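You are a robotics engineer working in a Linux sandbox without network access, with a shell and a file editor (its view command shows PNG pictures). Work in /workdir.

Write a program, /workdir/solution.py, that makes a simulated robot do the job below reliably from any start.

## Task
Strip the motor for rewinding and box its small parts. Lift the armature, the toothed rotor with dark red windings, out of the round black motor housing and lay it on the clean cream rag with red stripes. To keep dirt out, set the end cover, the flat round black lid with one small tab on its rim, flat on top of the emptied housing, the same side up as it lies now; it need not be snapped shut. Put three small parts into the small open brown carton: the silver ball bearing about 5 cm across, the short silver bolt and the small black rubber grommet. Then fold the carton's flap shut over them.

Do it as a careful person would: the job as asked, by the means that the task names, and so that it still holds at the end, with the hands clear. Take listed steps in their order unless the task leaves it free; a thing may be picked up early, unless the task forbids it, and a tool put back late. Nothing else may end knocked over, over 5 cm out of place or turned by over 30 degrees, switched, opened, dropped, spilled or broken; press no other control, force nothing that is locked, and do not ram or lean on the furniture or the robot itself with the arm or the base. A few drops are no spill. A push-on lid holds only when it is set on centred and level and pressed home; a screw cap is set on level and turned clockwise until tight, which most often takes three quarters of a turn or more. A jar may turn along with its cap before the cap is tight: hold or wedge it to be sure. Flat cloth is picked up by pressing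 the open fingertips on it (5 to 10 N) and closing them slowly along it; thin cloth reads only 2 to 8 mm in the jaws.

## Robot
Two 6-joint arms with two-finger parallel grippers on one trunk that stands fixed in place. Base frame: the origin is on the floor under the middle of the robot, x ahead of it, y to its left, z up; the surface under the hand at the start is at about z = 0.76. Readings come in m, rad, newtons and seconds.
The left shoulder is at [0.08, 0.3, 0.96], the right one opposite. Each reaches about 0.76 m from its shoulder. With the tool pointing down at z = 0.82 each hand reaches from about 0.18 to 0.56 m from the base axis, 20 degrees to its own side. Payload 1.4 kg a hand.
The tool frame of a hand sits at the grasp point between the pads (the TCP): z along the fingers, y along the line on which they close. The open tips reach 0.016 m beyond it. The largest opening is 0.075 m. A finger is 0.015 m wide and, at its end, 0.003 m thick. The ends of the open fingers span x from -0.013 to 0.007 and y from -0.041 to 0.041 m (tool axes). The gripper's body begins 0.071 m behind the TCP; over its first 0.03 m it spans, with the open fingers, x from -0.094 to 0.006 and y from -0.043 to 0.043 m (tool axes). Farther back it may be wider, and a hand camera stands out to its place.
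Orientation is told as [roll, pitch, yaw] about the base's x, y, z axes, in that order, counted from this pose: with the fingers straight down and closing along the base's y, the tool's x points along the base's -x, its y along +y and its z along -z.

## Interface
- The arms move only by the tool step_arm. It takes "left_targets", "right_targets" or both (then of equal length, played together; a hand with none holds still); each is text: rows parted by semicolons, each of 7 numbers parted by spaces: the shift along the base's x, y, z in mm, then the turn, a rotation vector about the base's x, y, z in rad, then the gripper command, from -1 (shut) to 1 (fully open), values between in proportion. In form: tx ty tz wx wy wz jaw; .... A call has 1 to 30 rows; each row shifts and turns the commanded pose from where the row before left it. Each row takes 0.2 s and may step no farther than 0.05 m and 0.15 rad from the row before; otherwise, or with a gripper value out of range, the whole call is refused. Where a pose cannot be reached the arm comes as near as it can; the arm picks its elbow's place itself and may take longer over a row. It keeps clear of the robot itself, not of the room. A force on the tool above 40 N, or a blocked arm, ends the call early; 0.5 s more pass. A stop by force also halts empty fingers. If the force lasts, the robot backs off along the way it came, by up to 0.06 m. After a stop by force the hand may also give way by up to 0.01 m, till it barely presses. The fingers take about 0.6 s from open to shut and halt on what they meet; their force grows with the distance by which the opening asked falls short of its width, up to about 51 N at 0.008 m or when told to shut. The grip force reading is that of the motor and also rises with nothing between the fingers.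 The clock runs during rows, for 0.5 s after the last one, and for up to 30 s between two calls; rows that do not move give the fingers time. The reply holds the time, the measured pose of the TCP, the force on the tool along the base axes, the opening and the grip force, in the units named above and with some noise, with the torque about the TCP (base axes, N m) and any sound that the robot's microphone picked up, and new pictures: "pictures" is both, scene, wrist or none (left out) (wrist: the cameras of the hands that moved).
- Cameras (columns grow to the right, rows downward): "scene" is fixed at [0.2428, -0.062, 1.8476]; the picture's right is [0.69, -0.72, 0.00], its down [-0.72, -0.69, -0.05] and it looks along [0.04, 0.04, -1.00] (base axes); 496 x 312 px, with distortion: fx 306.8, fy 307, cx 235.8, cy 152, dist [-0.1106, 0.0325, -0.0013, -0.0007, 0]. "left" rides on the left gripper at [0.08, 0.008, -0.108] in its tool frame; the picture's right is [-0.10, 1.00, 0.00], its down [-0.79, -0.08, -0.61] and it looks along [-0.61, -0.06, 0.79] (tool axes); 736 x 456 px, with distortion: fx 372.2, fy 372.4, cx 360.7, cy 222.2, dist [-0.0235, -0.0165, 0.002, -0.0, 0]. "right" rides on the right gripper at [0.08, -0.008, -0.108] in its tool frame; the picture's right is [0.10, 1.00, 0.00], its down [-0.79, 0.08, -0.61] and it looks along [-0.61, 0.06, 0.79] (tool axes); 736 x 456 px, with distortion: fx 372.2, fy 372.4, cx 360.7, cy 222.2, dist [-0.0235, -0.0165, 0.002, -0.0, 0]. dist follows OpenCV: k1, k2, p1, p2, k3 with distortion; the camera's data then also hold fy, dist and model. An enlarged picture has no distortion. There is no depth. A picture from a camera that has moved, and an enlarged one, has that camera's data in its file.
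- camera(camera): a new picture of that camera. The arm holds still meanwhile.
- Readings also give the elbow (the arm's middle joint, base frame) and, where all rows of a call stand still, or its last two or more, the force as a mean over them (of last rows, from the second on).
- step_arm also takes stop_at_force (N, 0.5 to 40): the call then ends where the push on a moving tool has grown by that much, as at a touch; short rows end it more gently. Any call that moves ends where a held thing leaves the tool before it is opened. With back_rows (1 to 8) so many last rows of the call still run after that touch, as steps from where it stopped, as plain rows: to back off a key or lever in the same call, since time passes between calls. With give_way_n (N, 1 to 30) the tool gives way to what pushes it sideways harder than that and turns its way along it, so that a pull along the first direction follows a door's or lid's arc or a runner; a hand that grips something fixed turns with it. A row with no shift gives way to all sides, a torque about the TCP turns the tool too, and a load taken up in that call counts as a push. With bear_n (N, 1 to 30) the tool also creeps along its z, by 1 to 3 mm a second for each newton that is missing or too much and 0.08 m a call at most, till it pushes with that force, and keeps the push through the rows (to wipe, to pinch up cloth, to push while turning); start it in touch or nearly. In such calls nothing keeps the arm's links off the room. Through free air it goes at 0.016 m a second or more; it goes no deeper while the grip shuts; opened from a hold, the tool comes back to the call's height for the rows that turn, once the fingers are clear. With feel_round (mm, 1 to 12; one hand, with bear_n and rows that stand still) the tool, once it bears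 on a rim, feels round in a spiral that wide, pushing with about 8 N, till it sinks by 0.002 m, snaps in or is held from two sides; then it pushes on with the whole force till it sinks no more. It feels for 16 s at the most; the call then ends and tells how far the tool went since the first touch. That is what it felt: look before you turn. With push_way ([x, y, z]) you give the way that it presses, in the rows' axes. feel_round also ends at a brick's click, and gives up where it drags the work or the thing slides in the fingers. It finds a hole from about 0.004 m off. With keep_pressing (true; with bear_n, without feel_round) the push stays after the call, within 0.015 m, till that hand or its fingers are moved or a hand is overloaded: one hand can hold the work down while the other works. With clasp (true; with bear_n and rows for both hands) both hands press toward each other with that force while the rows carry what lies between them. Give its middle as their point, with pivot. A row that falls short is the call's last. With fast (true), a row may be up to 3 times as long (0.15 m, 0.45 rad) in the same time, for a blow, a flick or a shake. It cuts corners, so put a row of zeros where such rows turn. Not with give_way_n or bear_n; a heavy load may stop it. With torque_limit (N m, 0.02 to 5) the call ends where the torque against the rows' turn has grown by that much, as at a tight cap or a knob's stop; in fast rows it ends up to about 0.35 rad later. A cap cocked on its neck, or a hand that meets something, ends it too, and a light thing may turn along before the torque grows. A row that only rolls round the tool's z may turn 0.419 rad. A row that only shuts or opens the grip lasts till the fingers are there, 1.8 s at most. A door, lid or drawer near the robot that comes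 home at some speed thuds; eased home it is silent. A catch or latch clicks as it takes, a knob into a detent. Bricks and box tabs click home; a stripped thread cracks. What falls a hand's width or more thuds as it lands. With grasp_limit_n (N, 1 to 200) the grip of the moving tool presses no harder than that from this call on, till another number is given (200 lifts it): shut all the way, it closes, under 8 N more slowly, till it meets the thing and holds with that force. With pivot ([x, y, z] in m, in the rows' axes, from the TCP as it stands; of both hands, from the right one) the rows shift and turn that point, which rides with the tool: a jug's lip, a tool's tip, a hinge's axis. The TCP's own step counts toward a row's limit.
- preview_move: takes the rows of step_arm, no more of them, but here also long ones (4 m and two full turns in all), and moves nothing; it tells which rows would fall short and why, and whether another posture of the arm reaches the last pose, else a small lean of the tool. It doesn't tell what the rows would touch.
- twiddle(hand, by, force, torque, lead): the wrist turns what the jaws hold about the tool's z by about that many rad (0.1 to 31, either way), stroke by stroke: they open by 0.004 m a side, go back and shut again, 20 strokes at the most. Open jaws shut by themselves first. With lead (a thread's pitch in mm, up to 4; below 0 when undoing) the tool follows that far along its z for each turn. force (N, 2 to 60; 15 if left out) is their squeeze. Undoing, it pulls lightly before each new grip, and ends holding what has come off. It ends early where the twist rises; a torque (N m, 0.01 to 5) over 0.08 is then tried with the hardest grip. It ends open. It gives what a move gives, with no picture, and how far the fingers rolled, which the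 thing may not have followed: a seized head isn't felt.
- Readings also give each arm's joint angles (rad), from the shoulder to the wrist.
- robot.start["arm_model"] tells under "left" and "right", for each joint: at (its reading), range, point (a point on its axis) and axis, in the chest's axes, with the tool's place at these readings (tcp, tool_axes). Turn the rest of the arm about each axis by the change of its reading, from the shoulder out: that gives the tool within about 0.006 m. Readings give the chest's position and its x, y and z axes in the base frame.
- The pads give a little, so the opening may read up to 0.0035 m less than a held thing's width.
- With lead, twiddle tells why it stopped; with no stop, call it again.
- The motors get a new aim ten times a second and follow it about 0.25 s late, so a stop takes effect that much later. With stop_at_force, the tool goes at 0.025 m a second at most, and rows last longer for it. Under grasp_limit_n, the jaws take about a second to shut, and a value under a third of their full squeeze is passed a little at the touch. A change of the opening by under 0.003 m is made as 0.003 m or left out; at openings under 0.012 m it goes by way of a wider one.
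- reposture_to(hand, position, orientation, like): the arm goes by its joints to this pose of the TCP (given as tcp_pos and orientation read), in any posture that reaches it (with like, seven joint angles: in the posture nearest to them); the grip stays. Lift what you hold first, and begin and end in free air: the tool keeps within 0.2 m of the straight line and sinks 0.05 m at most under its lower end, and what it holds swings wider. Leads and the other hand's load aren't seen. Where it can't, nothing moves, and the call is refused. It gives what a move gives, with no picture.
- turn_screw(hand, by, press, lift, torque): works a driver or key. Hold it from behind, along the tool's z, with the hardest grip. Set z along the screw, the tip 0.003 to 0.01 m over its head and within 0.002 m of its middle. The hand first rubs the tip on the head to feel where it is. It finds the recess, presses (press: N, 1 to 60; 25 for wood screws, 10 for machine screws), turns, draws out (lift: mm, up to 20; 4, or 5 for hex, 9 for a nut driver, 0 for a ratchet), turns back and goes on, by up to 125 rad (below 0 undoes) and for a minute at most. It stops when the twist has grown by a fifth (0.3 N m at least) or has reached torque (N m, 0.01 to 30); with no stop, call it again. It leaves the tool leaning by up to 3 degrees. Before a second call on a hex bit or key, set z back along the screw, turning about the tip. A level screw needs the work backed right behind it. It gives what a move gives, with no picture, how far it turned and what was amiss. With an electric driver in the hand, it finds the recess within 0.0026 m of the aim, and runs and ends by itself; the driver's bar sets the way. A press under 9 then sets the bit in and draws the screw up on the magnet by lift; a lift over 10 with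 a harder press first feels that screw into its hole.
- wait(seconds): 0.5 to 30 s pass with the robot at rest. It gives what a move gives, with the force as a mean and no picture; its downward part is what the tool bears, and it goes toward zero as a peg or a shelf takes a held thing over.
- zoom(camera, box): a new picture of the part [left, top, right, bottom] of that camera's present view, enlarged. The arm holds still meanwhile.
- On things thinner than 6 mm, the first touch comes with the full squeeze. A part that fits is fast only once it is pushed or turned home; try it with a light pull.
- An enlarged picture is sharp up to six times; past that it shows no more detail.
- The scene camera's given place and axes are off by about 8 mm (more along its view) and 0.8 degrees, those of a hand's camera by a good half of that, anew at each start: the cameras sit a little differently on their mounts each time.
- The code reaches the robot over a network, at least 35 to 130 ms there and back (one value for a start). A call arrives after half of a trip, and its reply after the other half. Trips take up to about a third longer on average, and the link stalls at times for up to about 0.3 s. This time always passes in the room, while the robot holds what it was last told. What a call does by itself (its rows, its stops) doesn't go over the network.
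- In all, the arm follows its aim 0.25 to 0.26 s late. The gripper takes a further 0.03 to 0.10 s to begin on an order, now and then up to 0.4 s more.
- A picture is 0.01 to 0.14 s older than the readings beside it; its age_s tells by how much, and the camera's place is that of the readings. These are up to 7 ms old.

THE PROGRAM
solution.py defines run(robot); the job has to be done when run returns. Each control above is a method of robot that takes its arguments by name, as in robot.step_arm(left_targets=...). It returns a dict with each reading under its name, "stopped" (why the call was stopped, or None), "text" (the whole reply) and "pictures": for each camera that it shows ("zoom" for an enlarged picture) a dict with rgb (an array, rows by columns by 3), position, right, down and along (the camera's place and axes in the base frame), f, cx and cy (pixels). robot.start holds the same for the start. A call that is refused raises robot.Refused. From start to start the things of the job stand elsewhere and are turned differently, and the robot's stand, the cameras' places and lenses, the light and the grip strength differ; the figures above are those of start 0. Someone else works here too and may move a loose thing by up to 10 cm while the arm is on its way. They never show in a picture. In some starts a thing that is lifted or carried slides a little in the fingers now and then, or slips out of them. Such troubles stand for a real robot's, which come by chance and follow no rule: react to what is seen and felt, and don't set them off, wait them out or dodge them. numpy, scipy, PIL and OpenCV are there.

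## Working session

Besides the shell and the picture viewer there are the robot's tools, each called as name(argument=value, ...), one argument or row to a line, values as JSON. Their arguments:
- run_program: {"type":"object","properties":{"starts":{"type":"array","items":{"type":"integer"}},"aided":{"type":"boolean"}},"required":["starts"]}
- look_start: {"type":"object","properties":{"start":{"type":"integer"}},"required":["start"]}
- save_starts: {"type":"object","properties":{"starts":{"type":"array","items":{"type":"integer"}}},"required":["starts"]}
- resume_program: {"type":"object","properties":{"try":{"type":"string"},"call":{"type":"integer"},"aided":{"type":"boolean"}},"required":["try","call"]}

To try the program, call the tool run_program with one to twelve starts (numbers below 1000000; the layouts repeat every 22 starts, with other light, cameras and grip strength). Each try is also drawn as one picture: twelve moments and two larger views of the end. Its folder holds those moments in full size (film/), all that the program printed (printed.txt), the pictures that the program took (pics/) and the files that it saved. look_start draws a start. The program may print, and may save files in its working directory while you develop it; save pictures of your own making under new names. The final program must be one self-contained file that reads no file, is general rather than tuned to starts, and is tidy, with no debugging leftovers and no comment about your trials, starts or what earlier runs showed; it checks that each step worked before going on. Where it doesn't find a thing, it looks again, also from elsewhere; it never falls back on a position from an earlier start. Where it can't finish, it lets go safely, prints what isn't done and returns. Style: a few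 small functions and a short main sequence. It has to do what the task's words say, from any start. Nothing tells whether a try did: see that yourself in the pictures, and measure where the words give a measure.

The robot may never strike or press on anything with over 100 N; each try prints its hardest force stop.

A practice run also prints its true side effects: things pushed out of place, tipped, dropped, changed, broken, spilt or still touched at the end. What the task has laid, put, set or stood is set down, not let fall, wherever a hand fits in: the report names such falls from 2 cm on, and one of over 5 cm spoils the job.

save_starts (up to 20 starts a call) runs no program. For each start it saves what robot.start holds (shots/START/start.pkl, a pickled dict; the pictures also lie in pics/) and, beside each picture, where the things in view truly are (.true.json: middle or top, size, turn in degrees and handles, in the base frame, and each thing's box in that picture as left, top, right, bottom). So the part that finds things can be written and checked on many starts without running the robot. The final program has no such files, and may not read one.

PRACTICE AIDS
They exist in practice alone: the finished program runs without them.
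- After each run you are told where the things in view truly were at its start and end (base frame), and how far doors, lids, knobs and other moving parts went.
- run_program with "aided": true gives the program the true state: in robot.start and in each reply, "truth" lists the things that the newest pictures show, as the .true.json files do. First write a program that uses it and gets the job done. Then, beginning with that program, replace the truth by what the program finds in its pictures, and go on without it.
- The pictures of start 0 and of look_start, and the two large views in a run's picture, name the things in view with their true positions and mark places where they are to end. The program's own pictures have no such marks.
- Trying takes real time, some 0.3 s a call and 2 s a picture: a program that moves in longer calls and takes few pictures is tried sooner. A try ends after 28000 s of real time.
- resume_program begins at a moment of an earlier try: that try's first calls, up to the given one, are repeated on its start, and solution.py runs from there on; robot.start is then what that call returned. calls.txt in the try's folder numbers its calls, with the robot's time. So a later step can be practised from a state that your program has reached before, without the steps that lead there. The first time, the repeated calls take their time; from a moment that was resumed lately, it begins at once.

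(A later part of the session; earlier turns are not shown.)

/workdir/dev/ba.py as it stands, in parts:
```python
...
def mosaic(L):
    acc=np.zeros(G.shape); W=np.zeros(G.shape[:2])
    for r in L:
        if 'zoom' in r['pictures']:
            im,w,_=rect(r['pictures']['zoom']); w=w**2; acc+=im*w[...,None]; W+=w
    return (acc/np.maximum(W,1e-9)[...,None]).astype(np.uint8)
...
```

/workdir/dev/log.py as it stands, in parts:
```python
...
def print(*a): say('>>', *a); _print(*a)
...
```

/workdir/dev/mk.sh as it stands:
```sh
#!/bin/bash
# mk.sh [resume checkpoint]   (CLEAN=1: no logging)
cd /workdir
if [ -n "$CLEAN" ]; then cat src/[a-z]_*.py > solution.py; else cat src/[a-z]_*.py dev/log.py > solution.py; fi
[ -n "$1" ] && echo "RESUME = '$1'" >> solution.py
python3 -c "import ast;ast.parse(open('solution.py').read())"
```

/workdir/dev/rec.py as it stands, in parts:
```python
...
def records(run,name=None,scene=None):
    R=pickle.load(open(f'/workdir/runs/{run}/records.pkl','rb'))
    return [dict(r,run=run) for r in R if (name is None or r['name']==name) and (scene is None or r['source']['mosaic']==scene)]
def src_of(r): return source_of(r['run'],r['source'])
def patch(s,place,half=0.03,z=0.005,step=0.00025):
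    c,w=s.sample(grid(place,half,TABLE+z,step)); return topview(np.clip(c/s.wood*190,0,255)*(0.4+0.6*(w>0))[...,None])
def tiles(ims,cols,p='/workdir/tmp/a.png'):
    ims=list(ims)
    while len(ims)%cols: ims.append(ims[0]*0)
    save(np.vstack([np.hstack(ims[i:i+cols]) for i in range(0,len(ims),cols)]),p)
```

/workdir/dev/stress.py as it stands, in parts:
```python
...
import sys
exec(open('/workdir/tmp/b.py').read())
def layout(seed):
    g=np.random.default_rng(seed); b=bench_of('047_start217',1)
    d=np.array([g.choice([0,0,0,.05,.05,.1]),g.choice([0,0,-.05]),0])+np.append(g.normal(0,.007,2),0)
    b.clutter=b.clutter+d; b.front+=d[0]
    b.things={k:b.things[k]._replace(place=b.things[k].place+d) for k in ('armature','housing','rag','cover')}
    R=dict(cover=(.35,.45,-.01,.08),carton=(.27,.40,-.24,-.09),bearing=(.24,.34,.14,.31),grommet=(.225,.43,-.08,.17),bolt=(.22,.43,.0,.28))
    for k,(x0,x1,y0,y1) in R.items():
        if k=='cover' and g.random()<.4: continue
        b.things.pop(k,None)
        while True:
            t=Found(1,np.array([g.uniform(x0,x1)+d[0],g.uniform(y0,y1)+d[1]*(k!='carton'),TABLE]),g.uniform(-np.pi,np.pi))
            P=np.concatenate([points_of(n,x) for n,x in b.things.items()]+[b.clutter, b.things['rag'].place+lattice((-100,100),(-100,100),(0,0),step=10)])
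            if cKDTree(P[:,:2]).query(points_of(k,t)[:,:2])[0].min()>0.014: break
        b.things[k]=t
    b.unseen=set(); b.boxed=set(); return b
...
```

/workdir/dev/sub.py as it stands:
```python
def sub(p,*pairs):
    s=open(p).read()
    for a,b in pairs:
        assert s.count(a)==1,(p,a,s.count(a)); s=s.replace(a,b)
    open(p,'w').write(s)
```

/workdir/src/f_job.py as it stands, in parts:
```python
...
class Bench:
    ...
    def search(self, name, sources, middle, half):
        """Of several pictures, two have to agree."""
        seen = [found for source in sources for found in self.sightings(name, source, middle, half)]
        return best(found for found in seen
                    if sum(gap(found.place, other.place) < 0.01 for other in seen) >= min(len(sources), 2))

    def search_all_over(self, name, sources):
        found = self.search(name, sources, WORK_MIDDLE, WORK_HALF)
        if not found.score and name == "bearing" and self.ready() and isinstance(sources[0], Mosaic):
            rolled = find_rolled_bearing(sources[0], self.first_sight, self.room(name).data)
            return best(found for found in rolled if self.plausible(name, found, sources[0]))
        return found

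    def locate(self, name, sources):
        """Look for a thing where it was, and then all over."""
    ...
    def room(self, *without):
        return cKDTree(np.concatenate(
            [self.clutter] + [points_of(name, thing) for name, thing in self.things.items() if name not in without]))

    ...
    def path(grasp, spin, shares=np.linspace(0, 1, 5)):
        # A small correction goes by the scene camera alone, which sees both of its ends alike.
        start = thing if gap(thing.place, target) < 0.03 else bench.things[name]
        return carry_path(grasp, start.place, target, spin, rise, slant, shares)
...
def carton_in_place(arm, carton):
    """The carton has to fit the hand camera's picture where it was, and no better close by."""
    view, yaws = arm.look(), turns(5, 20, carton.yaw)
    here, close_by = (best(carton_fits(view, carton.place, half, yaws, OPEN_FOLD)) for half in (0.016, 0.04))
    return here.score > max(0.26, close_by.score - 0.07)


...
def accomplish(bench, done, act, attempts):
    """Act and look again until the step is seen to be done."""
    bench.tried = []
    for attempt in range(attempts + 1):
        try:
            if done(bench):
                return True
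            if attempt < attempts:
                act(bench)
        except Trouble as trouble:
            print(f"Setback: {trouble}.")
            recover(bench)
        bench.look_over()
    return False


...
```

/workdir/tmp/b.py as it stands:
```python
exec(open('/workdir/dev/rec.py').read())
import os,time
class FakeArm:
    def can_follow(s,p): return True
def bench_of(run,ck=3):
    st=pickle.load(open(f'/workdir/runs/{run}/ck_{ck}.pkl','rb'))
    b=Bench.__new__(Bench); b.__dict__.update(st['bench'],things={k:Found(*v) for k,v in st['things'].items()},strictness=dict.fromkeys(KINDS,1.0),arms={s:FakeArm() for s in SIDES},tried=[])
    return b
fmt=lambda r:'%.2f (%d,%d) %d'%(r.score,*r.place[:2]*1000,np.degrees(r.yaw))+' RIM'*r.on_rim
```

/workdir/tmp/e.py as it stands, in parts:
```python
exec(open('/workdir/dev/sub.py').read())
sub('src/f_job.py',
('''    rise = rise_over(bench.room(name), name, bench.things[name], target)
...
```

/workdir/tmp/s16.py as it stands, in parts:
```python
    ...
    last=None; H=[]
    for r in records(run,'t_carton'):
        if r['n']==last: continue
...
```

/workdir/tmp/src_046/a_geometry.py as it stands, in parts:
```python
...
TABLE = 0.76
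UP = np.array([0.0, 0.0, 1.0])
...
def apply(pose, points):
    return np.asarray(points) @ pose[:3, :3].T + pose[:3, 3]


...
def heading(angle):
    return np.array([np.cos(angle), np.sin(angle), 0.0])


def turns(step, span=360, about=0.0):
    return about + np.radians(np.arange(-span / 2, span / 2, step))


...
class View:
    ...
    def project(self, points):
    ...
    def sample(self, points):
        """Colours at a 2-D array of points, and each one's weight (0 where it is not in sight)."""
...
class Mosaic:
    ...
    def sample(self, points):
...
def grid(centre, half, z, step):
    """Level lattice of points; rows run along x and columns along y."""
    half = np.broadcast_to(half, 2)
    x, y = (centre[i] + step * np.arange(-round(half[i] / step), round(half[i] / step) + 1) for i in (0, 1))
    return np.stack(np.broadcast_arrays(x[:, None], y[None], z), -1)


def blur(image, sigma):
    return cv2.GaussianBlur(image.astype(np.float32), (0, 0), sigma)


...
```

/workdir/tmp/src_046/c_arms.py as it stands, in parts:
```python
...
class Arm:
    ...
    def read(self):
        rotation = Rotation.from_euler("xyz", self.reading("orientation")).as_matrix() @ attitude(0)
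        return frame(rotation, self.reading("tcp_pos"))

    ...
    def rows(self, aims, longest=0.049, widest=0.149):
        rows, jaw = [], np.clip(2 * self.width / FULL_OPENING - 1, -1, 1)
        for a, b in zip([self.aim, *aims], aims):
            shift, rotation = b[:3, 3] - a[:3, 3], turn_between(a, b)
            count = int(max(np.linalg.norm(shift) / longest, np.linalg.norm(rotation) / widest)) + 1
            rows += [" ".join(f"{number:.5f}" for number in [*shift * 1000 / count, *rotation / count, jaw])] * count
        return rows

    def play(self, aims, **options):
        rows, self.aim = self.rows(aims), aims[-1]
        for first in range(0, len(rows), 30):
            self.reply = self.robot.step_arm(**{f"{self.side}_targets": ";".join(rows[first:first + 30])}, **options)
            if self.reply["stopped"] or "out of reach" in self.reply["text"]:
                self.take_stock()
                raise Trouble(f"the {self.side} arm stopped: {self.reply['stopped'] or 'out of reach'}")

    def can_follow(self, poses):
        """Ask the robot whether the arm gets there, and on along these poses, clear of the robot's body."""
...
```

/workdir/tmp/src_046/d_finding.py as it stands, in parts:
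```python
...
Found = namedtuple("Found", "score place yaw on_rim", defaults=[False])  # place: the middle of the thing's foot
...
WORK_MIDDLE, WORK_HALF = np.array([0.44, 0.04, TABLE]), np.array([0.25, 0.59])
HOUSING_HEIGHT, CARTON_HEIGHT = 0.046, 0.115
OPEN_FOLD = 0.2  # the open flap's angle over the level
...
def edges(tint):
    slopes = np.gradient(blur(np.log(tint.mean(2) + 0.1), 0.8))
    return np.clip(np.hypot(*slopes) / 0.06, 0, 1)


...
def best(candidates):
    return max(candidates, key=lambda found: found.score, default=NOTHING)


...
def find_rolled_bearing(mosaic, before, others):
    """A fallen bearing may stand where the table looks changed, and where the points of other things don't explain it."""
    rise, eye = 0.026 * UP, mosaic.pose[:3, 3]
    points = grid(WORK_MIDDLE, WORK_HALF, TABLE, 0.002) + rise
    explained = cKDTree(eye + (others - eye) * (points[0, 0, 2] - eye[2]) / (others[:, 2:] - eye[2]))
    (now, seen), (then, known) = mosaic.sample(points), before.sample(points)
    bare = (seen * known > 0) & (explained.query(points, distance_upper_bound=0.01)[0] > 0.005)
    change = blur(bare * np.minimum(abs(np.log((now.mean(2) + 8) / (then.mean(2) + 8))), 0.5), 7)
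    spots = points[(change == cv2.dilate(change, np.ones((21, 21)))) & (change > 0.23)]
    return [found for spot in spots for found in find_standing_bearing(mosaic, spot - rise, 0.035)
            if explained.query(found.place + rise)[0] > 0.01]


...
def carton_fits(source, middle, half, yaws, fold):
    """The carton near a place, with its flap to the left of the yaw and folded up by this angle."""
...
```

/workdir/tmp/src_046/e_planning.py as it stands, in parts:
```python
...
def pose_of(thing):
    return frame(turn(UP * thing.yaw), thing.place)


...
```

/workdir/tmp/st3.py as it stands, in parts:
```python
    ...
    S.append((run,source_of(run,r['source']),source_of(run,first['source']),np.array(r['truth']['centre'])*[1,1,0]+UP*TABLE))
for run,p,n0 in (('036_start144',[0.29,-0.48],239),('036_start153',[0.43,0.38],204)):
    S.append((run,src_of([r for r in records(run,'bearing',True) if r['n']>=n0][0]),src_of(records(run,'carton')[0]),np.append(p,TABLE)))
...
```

```bash
cd /workdir && for d in runs/04[47]_start*; do echo -n "${d: -3}: "; grep " carton 0\.[0-9]* \[" $d/log.txt | awk '{for(i=1;i<=NF;i++) if($i=="carton") printf "%s ", $(i+1)}'; echo -n " | fold "; grep "fold " $d/log.txt | grep -v STEP | awk '{printf "%s %.2f ", $(NF-1), $NF}'; echo -n "| "; grep -c Setback $d/log.txt; done; grep -h "BOXED" runs/04[47]_start*/log.txt | cut -c11-80 | sort | uniq -c | sort -k6 | tail -30
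```

```text
200: 0.34 0.34 0.57 0.57 0.45 0.45  | fold 180.0 0.69 | 0
201: 0.35 0.35 0.54 0.54 0.44 0.44  | fold 180.0 0.69 | 0
202: 0.35 0.35 0.53 0.53 0.57 0.57  | fold 180.0 0.71 | 2
203: 0.40 0.40 0.55 0.55 0.46 0.46  | fold 180.0 0.63 | 3
204: 0.42 0.42 0.55 0.55 0.44 0.44  | fold 180.0 0.65 | 1
205:  | fold flap 0.00 | 6
206: 0.33 0.33 0.55 0.55 0.60 0.60  | fold 180.0 0.75 | 1
207: 0.46 0.46 0.55 0.55 0.43 0.43  | fold 180.0 0.65 | 0
208: 0.43 0.43 0.50 0.50 0.58 0.58  | fold 180.0 0.71 | 1
209: 0.40 0.40 0.50 0.50 0.59 0.59  | fold 180.0 0.71 | 1
210: 0.34 0.34 0.53 0.53 0.55 0.55  | fold 180.0 0.65 | 1
211: 0.35 0.35 0.57 0.57 0.43 0.43  | fold 180.0 0.74 | 2
212: 0.40 0.40 0.56 0.56 0.59 0.59  | fold 180.0 0.67 | 0
213: 0.41 0.41 0.57 0.57 0.51 0.51  | fold 180.0 0.64 | 0
214: 0.38 0.38 0.55 0.55 0.41 0.41  | fold 180.0 0.67 | 1
215: 0.47 0.47 0.54 0.54 0.57 0.57  | fold 180.0 0.68 | 0
216: 0.33 0.33 0.57 0.57 0.44 0.44  | fold 180.0 0.65 | 0
217: 0.34 0.34 0.56 0.56 0.50 0.50  | fold 180.0 0.68 | 0
218: 0.34 0.34 0.53 0.53 0.48 0.48  | fold 180.0 0.72 | 0
219: 0.32 0.32 0.56 0.56 0.40 0.40  | fold 180.0 0.72 | 3
220: 0.26 0.26 0.29 0.29 0.55 0.55 0.42 0.42  | fold 180.0 0.68 | 1
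221: 0.44 0.44 0.50 0.50 0.55 0.55  | fold 180.0 0.70 | 0
222: 0.34 0.34 0.59 0.59 0.43 0.43  | fold 180.0 0.71 | 1
223: 0.36 0.36 0.56 0.56 0.43 0.43  | fold 180.0 0.68 | 1
      1     all bearing 1 BOXED 0.32 (557,70) 82 RIM
      1     all bearing 1 BOXED 0.33 (448,21) 82 RIM
      2     all bearing 1 BOXED 0.33 (449,21) 82 RIM
      1     all bearing 1 BOXED 0.34 (448,21) 82 RIM
      2     all bearing 1 BOXED 0.34 (449,19) 82 RIM
      1     all bearing 1 BOXED 0.34 (449,21) 82 RIM
      1     all bearing 1 BOXED 0.35 (457,64) 82 RIM
      4     all bearing 1 BOXED 0.36 (457,64) 82 RIM
      3     all bearing 1 BOXED 0.37 (443,58) -90 RIM
      1     all bearing 1 BOXED 0.37 (443,58) 82 RIM
      1     all bolt 1 BOXED 0.57 (358,-316) -157 
      3     all bolt 1 BOXED 0.62 (408,-256) -150 
      6     all bearing 1 BOXED 0.68 (341,-119) 0 
      1     all bearing 1 BOXED 0.70 (264,-184) 0 
      1     all bearing 1 BOXED 0.74 (397,-135) 0 
      1     all bearing 1 BOXED 0.77 (389,-235) 0 
      1     all bearing 1 BOXED 0.78 (299,-187) 0 
      1     all bearing 1 BOXED 0.79 (371,-106) 0 
      1     all bearing 1 BOXED 0.80 (363,-130) 0 
      2     all bearing 1 BOXED 0.85 (371,-106) 0 
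      1     all bearing 1 BOXED 0.85 (389,-235) 0 
      3     all bearing 1 BOXED 0.86 (264,-184) 0 
      2     all bearing 1 BOXED 0.86 (371,-106) 0 
      1     all bearing 1 BOXED 0.86 (389,-235) 0 
      3     all bearing 1 BOXED 0.87 (299,-187) 0 
      3     all bearing 1 BOXED 0.87 (341,-89) 0 
      2     all bearing 1 BOXED 0.87 (349,-239) 0 
      6     all bearing 1 BOXED 0.87 (363,-130) 0 
      3     all bearing 1 BOXED 0.87 (386,-233) 0 
      3     all bearing 1 BOXED 0.87 (397,-134) 0 
```

```bash
cd /workdir && python3 - <<'E'
import re,glob,collections
S=collections.defaultdict(list)
for f in sorted(glob.glob('runs/04[47]_start*/log.txt')):
    for l in open(f):
        m=re.search(r'(left|right) (\w+) (0\.\d+) \[',l)
        if m: S[m[2]].append((float(m[3]),f[5:17]))
for k,v in S.items(): print(k,len(v),[(a,b[-3:]) for a,b in sorted(v)[:9]])
E
grep -h "scene .* near" runs/04[47]_start*/log.txt | grep -v "\[\]" | sed 's/.*scene //' | awk '{print $1, substr($3,3)}' | sort | awk '{a[$1]=a[$1]" "$2} END{for(k in a) print k, a[k]}'
```

```text
armature 50 [(0.46, '202'), (0.47, '203'), (0.48, '202'), (0.49, '212'), (0.5, '203'), (0.5, '218'), (0.5, '218'), (0.5, '221'), (0.5, '221')]
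cover 58 [(0.62, '221'), (0.63, '221'), (0.65, '201'), (0.65, '216'), (0.66, '202'), (0.67, '201'), (0.67, '202'), (0.67, '216'), (0.67, '216')]
bearing 89 [(0.07, '222'), (0.14, '219'), (0.18, '204'), (0.19, '214'), (0.76, '206'), (0.76, '206'), (0.77, '208'), (0.78, '208'), (0.78, '223')]
carton 140 [(0.26, '220'), (0.26, '220'), (0.29, '220'), (0.29, '220'), (0.32, '219'), (0.32, '219'), (0.33, '206'), (0.33, '206'), (0.33, '216')]
bolt 88 [(0.0, '203'), (0.0, '203'), (0.21, '203'), (0.5, '204'), (0.51, '204'), (0.52, '204'), (0.53, '204'), (0.6, '202'), (0.61, '215')]
grommet 63 [(0.0, '202'), (0.0, '202'), (0.0, '210'), (0.0, '211'), (0.02, '206'), (0.4, '223'), (0.5, '223'), (0.55, '223'), (0.65, '207')]
bolt  0.58 0.59 0.59 0.60 0.60
bearing  0.02 0.02 0.03 0.03
grommet  0.00 0.00
```

```bash
cd /workdir && grep "BOXED" runs/047_start*/log.txt | cut -c15-17,37-90 | sort | uniq -c; cat > tmp/t3.py <<'E'
exec(open('/workdir/tmp/b.py').read())
ims=[]
for run in ['047_start220','047_start219','047_start216']:
    for r in records(run,'t_carton')[:4:2]:
        v=src_of(r); im=v.rgb.copy(); im[v.free==0]//=2
        t=Found(*r['found'][0]); P=apply(pose_of(t),[[x,y,CARTON_HEIGHT] for x,y in ((-.0535,-.041),(.0535,-.041),(.0535,.041),(-.0535,.041))])
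        cv2.polylines(im,[v.project(P).astype(np.int32)],True,(255,0,0),1); cv2.putText(im,'%s %.2f'%(run[-3:],t.score),(5,20),0,0.7,(255,0,0),2); ims.append(cv2.resize(im,None,fx=.7,fy=.7))
tiles(ims,2)
E
python3 tmp/t3.py
```

```text
      1 217    all bearing 1 BOXED 0.35 (457,64) 82 RIM
      4 217    all bearing 1 BOXED 0.36 (457,64) 82 RIM
      3 220    all bearing 1 BOXED 0.37 (443,58) -90 RIM
      1 220    all bearing 1 BOXED 0.37 (443,58) 82 RIM
      1 223    all bearing 1 BOXED 0.33 (448,21) 82 RIM
      2 223    all bearing 1 BOXED 0.33 (449,21) 82 RIM
      1 223    all bearing 1 BOXED 0.34 (448,21) 82 RIM
      1 223    all bearing 1 BOXED 0.34 (449,21) 82 RIM
```

View /workdir/tmp/a.png

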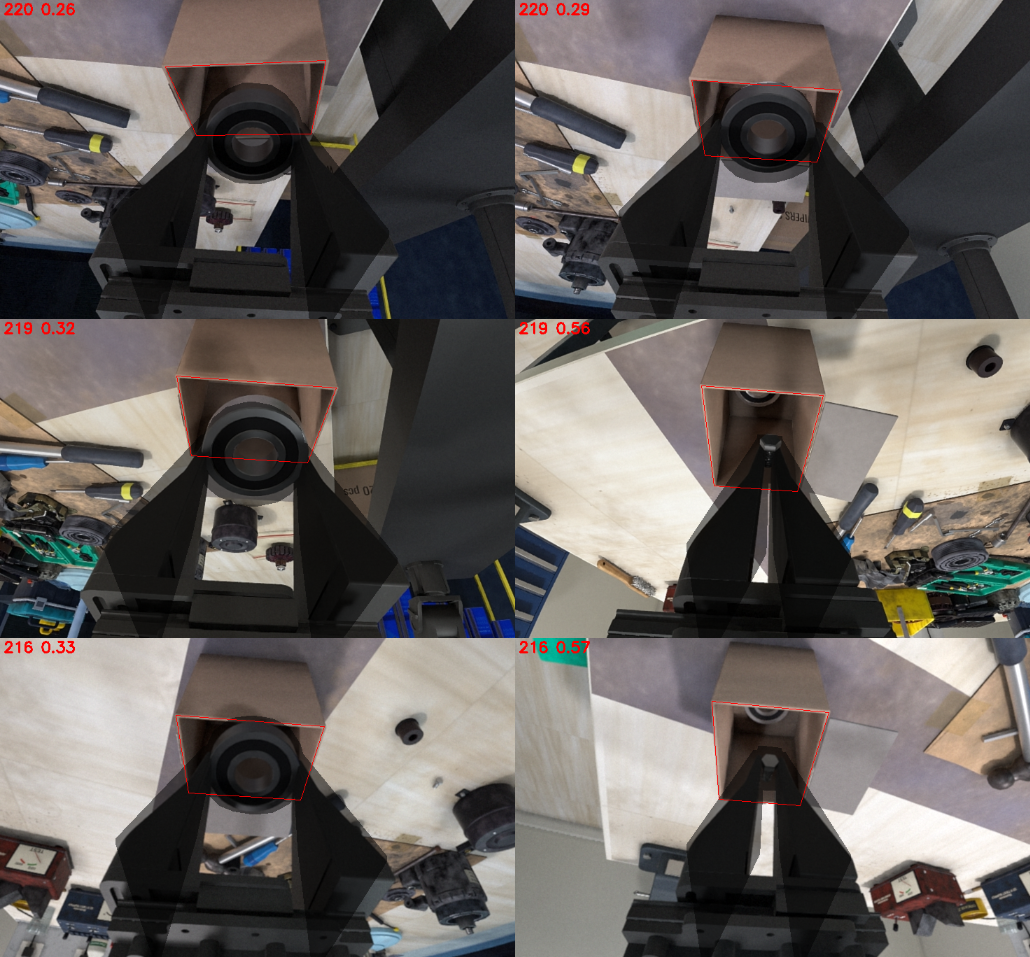

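```bash
cd /workdir && cat > tmp/t4.py <<'E'
exec(open('/workdir/tmp/b.py').read())
g=np.random.default_rng(0); out=[]
for d in sorted(glob.glob('/workdir/runs/047_start*')):
    run=os.path.basename(d)
    for r in records(run,'t_carton')[::2][:3]:
        v=src_of(r); t=Found(*r['thing'])
        for k in range(5):
            p=t.place+g.uniform(.03,.1)*heading(g.uniform(0,7)); yaws=turns(5,20,t.yaw)
            out.append([best(carton_fits(v,p,h,yaws,OPEN_FOLD)).score for h in (.016,.04)])
out=np.array(out)
for bar in (.18,.2,.22,.24,.26): print(bar,(out[:,0]>np.maximum(bar,out[:,1]-.07)).mean(),len(out))
E
time python3 tmp/t4.py
```

```text
0.18 0.06111111111111111 180
0.2 0.05 180
0.22 0.03888888888888889 180
0.24 0.027777777777777776 180
0.26 0.022222222222222223 180
real	4m52.297s
user	4m51.729s
sys	0m0.501s
```

```bash
cd /workdir && python3 - <<'E'
import sys; sys.path.insert(0,'dev')
from sub import sub
sub('src/f_job.py',('max(0.26, close_by.score - 0.07)','max(0.22, close_by.score - 0.07)'))
E
cat > tmp/t5.py <<'E'
exec(open('/workdir/tmp/b.py').read())
ims=[]
for run,p in [('047_start217',(457,64)),('047_start220',(443,58)),('047_start223',(448,21))]:
    R=records(run,'rag',True)
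    for r in (R[0],R[-1]): ims.append(patch(src_of(r),np.array([*p,760])/1000,0.08,0.026,0.0005))
tiles(ims[::2]+ims[1::2],3)
E
python3 tmp/t5.py
```

```text
(no output)
```

View /workdir/tmp/a.png

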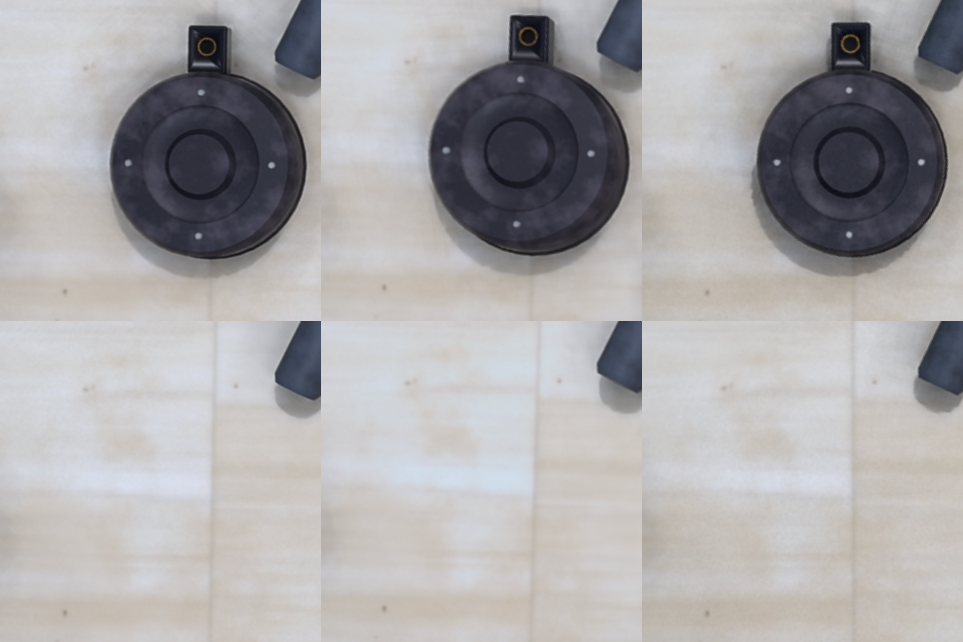

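```bash
cd /workdir && grep -l "RIM" runs/*/log.txt | tr '\n' ' '; cat > tmp/t6.py <<'E'
exec(open('/workdir/tmp/b.py').read())
def go(run,idx,ck=3):
    b=bench_of(run,ck); R=records(run,'rag',True); first,now=src_of(R[0]),src_of(R[idx])
    F=find_rolled_bearing(now,first,b.room('bearing').data)
    for f in F:
        c,w=now.sample(grid(f.place,0.03,TABLE+0.026,0.002)); e=edges(c/now.wood)
        print(run,fmt(f),'busy %.2f %.2f'%(e.mean(),blur(e,7)[15,15]))
for run in ('047_start217','047_start220','047_start223'): go(run,-1,4)
for run in ('036_start144','036_start153'): go(run,-1)
E
python3 tmp/t6.py
```

```text
runs/040_start23/log.txt runs/041_start29/log.txt runs/044_start201/log.txt runs/044_start202/log.txt runs/047_start217/log.txt runs/047_start220/log.txt runs/047_start223/log.txt 047_start217 0.10 (328,15) 82 RIM busy 0.17 0.17
047_start217 0.36 (457,64) 82 RIM busy 0.15 0.16
047_start220 0.18 (200,127) 82 RIM busy 0.29 0.32
047_start220 0.14 (338,252) 82 RIM busy 0.28 0.28
047_start220 0.37 (443,58) -90 RIM busy 0.14 0.14
047_start223 0.18 (256,-55) -90 RIM busy 0.14 0.15
047_start223 0.06 (291,211) -7 RIM busy 0.10 0.10
047_start223 0.33 (449,21) 82 RIM busy 0.16 0.17
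036_start144 0.14 (225,300) -90 RIM busy 0.23 0.30
036_start144 0.60 (294,-481) 82 RIM busy 0.53 0.68
036_start144 0.25 (402,67) -90 RIM busy 0.14 0.15
036_start153 0.48 (428,375) 52 RIM busy 0.81 0.88
036_start153 0.31 (458,25) 82 RIM busy 0.15 0.16
```

```bash
cd /workdir && python3 - <<'E'
import sys; sys.path.insert(0,'dev')
from sub import sub
sub('src/d_finding.py',('''    spots = points[(change == cv2.dilate(change, np.ones((21, 21)))) & (change > 0.23)]
''','''    busy = blur(edges(now / mosaic.wood), 7) > 0.3
    spots = points[(change == cv2.dilate(change, np.ones((21, 21)))) & (change > 0.23) & busy]
'''))
E
grep -h "RIM" runs/040_start23/log.txt runs/041_start29/log.txt | head; python3 tmp/t6.py
```

```text
[ 82    0]    all bearing 1  0.38 (339,-364) 7 RIM
[260  421]    all bearing 1  0.37 (339,-364) 7 RIM
[ 80  174]    all bearing 1  0.44 (288,-283) 45 RIM
[108  204]    all bearing 1  0.45 (287,-283) 45 RIM
036_start144 0.60 (294,-481) 82 RIM busy 0.53 0.68
036_start153 0.48 (428,375) 52 RIM busy 0.81 0.88
```

```bash
cd /workdir && grep -n "busy" src/d_finding.py && ls runs/040_start23 runs/041_start29 && tail -2 runs/040_start23/solution.py runs/041_start29/solution.py && cat > tmp/t7.py <<'E'
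exec(open('/workdir/tmp/b.py').read())
for run,p in (('040_start23',(339,-364)),('041_start29',(288,-283))):
    for r in records(run,'rag',True)[:4]:
        s=src_of(r); c,w=s.sample(grid(np.array([*p,760])/1000,0.04,TABLE+0.026,0.002)); e=blur(edges(c/s.wood),7)
        print(run,r['n'],'busy at the middle %.2f, least within 2 cm %.2f'%(e[20,20],e[13:28,13:28].min()))
E
python3 tmp/t7.py
```

```text
209:    busy = blur(edges(now / mosaic.wood), 7) > 0.3
210:    spots = points[(change == cv2.dilate(change, np.ones((21, 21)))) & (change > 0.23) & busy]
runs/040_start23:
calls.txt
ck_3.pkl
ck_4.pkl
film
film.png
index.pkl
log.txt
pics
printed.txt
records.pkl
solution.py

runs/041_start29:
calls.txt
ck_3.pkl
ck_4.pkl
film
film.png
index.pkl
log.txt
pics
printed.txt
records.pkl
solution.py
Found(score=0.7218360242452575, place=array([ 0.32, -0.18,  0.76]), yaw=np.float64(0.148352986419518), on_rim=False) Found(score=0.6354497753764713, place=array([ 0.32, -0.17,  0.76]), yaw=np.float64(0.148352986419518), on_rim=False)
Found(score=0.7944177449098156, place=array([ 0.32, -0.11,  0.76]), yaw=np.float64(1.7627825445142729), on_rim=False) Found(score=0.46885419759278985, place=array([ 0.32, -0.11,  0.76]), yaw=np.float64(1.736602605734358), on_rim=False)
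Found(score=0.7391191156047333, place=array([ 0.32, -0.11,  0.76]), yaw=np.float64(1.7627825445142729), on_rim=False) Found(score=0.491068423355101, place=array([ 0.32, -0.11,  0.76]), yaw=np.float64(1.736602605734358), on_rim=False)
Found(score=0.7315608904684279, place=array([ 0.32, -0.11,  0.76]), yaw=np.float64(1.7627825445142729), on_rim=False) Found(score=0.49667146095125553, place=array([ 0.32, -0.11,  0.76]), yaw=np.float64(1.736602605734358), on_rim=False)tail: option used in invalid context -- 2
```

```bash
cd /workdir && cat > tmp/t7.py <<'E'
exec(open('/workdir/tmp/b.py').read())
for run,p in (('040_start23',(339,-364)),('041_start29',(288,-283))):
    for r in records(run,'rag',True)[:3]:
        s=src_of(r); c,w=s.sample(grid(np.array([*p,760])/1000,0.04,TABLE+0.026,0.002)); e=blur(edges(c/s.wood),7)
        print(run,r['n'],'busy at the middle %.2f, least within 14 mm %.2f'%(e[20,20],e[13:28,13:28].min()))
E
python3 tmp/t7.py
```

```text
040_start23 82 busy at the middle 0.79, least within 14 mm 0.51
040_start23 104 busy at the middle 0.79, least within 14 mm 0.51
040_start23 156 busy at the middle 0.79, least within 14 mm 0.52
041_start29 80 busy at the middle 0.73, least within 14 mm 0.45
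041_start29 108 busy at the middle 0.75, least within 14 mm 0.50
041_start29 159 busy at the middle 0.18, least within 14 mm 0.08
```

```bash
cd /workdir && python3 - <<'E'
import sys; sys.path.insert(0,'dev')
from sub import sub
sub('src/f_job.py',('''    def search_all_over(self, name, sources):
        found = self.search(name, sources, WORK_MIDDLE, WORK_HALF)
''','''    def search_all_over(self, name, sources):
        """What has slipped out may lie otherwise: the cover on the housing, the bearing on its rim."""
        if name == "cover" and "housing" in self.things:
            on_top = self.search(name, sources, self.things["housing"].place + UP * HOUSING_HEIGHT, 0.04)
            if on_top.score:
                return on_top
        found = self.search(name, sources, WORK_MIDDLE, WORK_HALF)
'''),('''        except Trouble as trouble:
            print(f"Setback''','''        except (Trouble, bench.robot.Refused) as trouble:
            print(f"Setback'''))
sub('src/c_arms.py',('''        rows, self.aim = self.rows(aims), aims[-1]
''','''        rows = self.rows(aims)
'''),('''or 'out of reach'}")
''','''or 'out of reach'}")
        self.aim = aims[-1]
'''))
E
grep -n -A12 "PICK cover" runs/047_start214/log.txt | cut -c1-150; sed -n '118,135p' runs/047_start214/calls.txt | tr '\n' ';'
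```

```text
21:[106  173] PICK cover
22-[110  191]    left cover 0.80 [0 2] 0
23-[112  195]    left cover 0.76 [-1 -1] 0
24-[116  203] jaws 0 -> 0.0197 55.6 miss [-0.8 -0.1 -0.4] [ 0. -0.  0.]
25-[127  218] touch miss [0.8 1.5 0.6] [-0.1  0.1 -0.1] steps 2 [ 0.6  0.1 -0.8] [1.7, 0.0, 0.2] [-0.2, 1.1, 5.7]
26-[128  219] jaws 0.036 -> 0.0357 0.1 miss [-0.4 -0.   0.4] [-0.   0.1 -0. ]
27-[141  229] == STEP 3 put the bearing, the bolt and the grommet into the carton
28-[142  229] way right cost 1.19 slope 0.65 detail None joints [ 1.09  1.07  1.1   0.35  0.18 -0.24]
29-[143  229] way left cost 0.30 slope 0.40 detail 0.524 joints [-0.2   0.13  2.61  0.   -0.06  0.14]
30-[144  229] way left cost 0.30 slope 0.40 detail 0.524 joints [-0.2   0.13  2.61  0.   -0.06  0.14]
31-[144  229] PICK bearing
32-[147  248]    left bearing 0.90 [-1  1] 0
33-[150  251]    left bearing 0.19 [21 10] 0
118 206.7 s step_arm;119 209.3 s step_arm;120 210.2 s step_arm;121 211.0 s step_arm;122 211.8 s step_arm;123 212.6 s step_arm;124 214.3 s step_arm;125 215.5 s step_arm;126 216.7 s step_arm;127 217.6 s step_arm;128 219.0 s step_arm;129 220.8 s step_arm;130 222.4 s step_arm;131 228.7 s step_arm;132 228.8 s zoom;133 228.9 s zoom;134 229.0 s zoom;135 229.1 s zoom;
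```

```bash
cd /workdir && dev/mk.sh 047_start214/ck_2.pkl && echo "FRESH = True" >> solution.py
```

```text
(no output)
```

resume_program(
  try="047_start214",
  call=128,
)

```text
start 214: the program ran to its end; ended at 601 s after 278 calls; force stops 0; side effects: none; picture: runs/048_start214/film.png
truly, at the start (base frame, m): motor armature middle [0.43, 0.23, 0.797], turned -90.0 degrees; clean cream rag middle [0.373, 0.438, 0.761], its own corners [[0.266, 0.535, 0.761], [0.275, 0.338, 0.761], [0.473, 0.345, 0.762], [0.465, 0.542, 0.761]], 100% lying open; motor end cover middle [0.398, 0.071, 0.774], turned -14.0 degrees; motor housing middle [0.43, 0.224, 0.783], turned -90.0 degrees; old bearing middle [0.325, 0.234, 0.767], turned -95.0 degrees; small open carton middle [0.328, -0.137, 0.817], turned -25.0 degrees; rubber grommet middle [0.253, -0.007, 0.771], turned 176.0 degrees; short bolt middle [0.345, 0.181, 0.764], turned -58.0 degrees; carton flap middle [0.357, -0.076, 0.881], turned to 11.7 degrees (shut 180.0, open 0.0); compressor shaft middle [0.604, 0.347, 0.904], turned to -0.0 degrees (shut 0.0, open 360.0); compressor pulley seat middle [0.604, 0.347, 0.863], turned to 0.0 degrees (shut 0.0, open 360.0); air-con compressor middle [0.622, 0.345, 0.833], turned -90.0 degrees; small pry bar middle [0.675, 0.291, 0.767], turned 4.0 degrees; grey screwdriver middle [0.648, 0.061, 0.776], turned -13.0 degrees; extension bar middle [0.648, 0.101, 0.768], turned -22.0 degrees; small spanner middle [0.71, 0.238, 0.765], turned -30.0 degrees
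truly, at the end (base frame, m): motor armature middle [0.376, 0.434, 0.793], turned -90.0 degrees; clean cream rag middle [0.373, 0.438, 0.761], its own corners [[0.266, 0.535, 0.761], [0.275, 0.338, 0.761], [0.473, 0.345, 0.762], [0.465, 0.542, 0.761]], 100% lying open; motor end cover middle [0.428, 0.239, 0.82], turned 16.0 degrees; motor housing middle [0.431, 0.223, 0.783], turned -90.0 degrees; old bearing middle [0.324, -0.142, 0.771], turned -138.0 degrees; small open carton middle [0.328, -0.137, 0.817], turned -25.0 degrees; rubber grommet middle [0.326, -0.137, 0.79], turned 177.0 degrees; short bolt middle [0.325, -0.141, 0.768], turned -21.0 degrees; carton flap middle [0.335, -0.121, 0.876], turned to 180.0 degrees (shut 180.0, open 0.0); vice jaw middle [0.38, -0.718, 0.83], slid to -0.0 (shut 0.0, open 0.08); vice screw bar middle [0.38, -0.793, 0.806], turned to -0.0 degrees (shut 0.0, open 200.0)
truly, parts that move: carton flap turns from 180 (shut) to 0 (open) degrees: 11.7 at the start, 11.7 to 180 on the way, 180 at the end; compressor shaft turns from 0 (shut) to 360 (open) degrees: -0 at the start, -0 to -0 on the way, -0 at the end; compressor pulley seat turns from 0 (shut) to 360 (open) degrees: 0 at the start, 0 to 0 on the way, 0 at the end; vice jaw slides from 0 (shut) to 80 (open) mm: -0 at the start, -0 to -0 on the way, -0 at the end; vice screw bar turns from 0 (shut) to 200 (open) degrees: -0 at the start, -0 to -0 on the way, -0 at the end
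Setback: the bearing is not where it was.
The job is done.
cpu 65
```

```bash
cd /workdir && dev/mk.sh && tail -2 solution.py && mkdir -p tmp/src_049 && cp src/*.py tmp/src_049/ && awk 'length>124{print FILENAME": "FNR}' src/*.py
```

```text
    pickle.dump(RECORDS, open('records.pkl', 'wb'))
    print('cpu %.0f' % (time.process_time() - t0))
```

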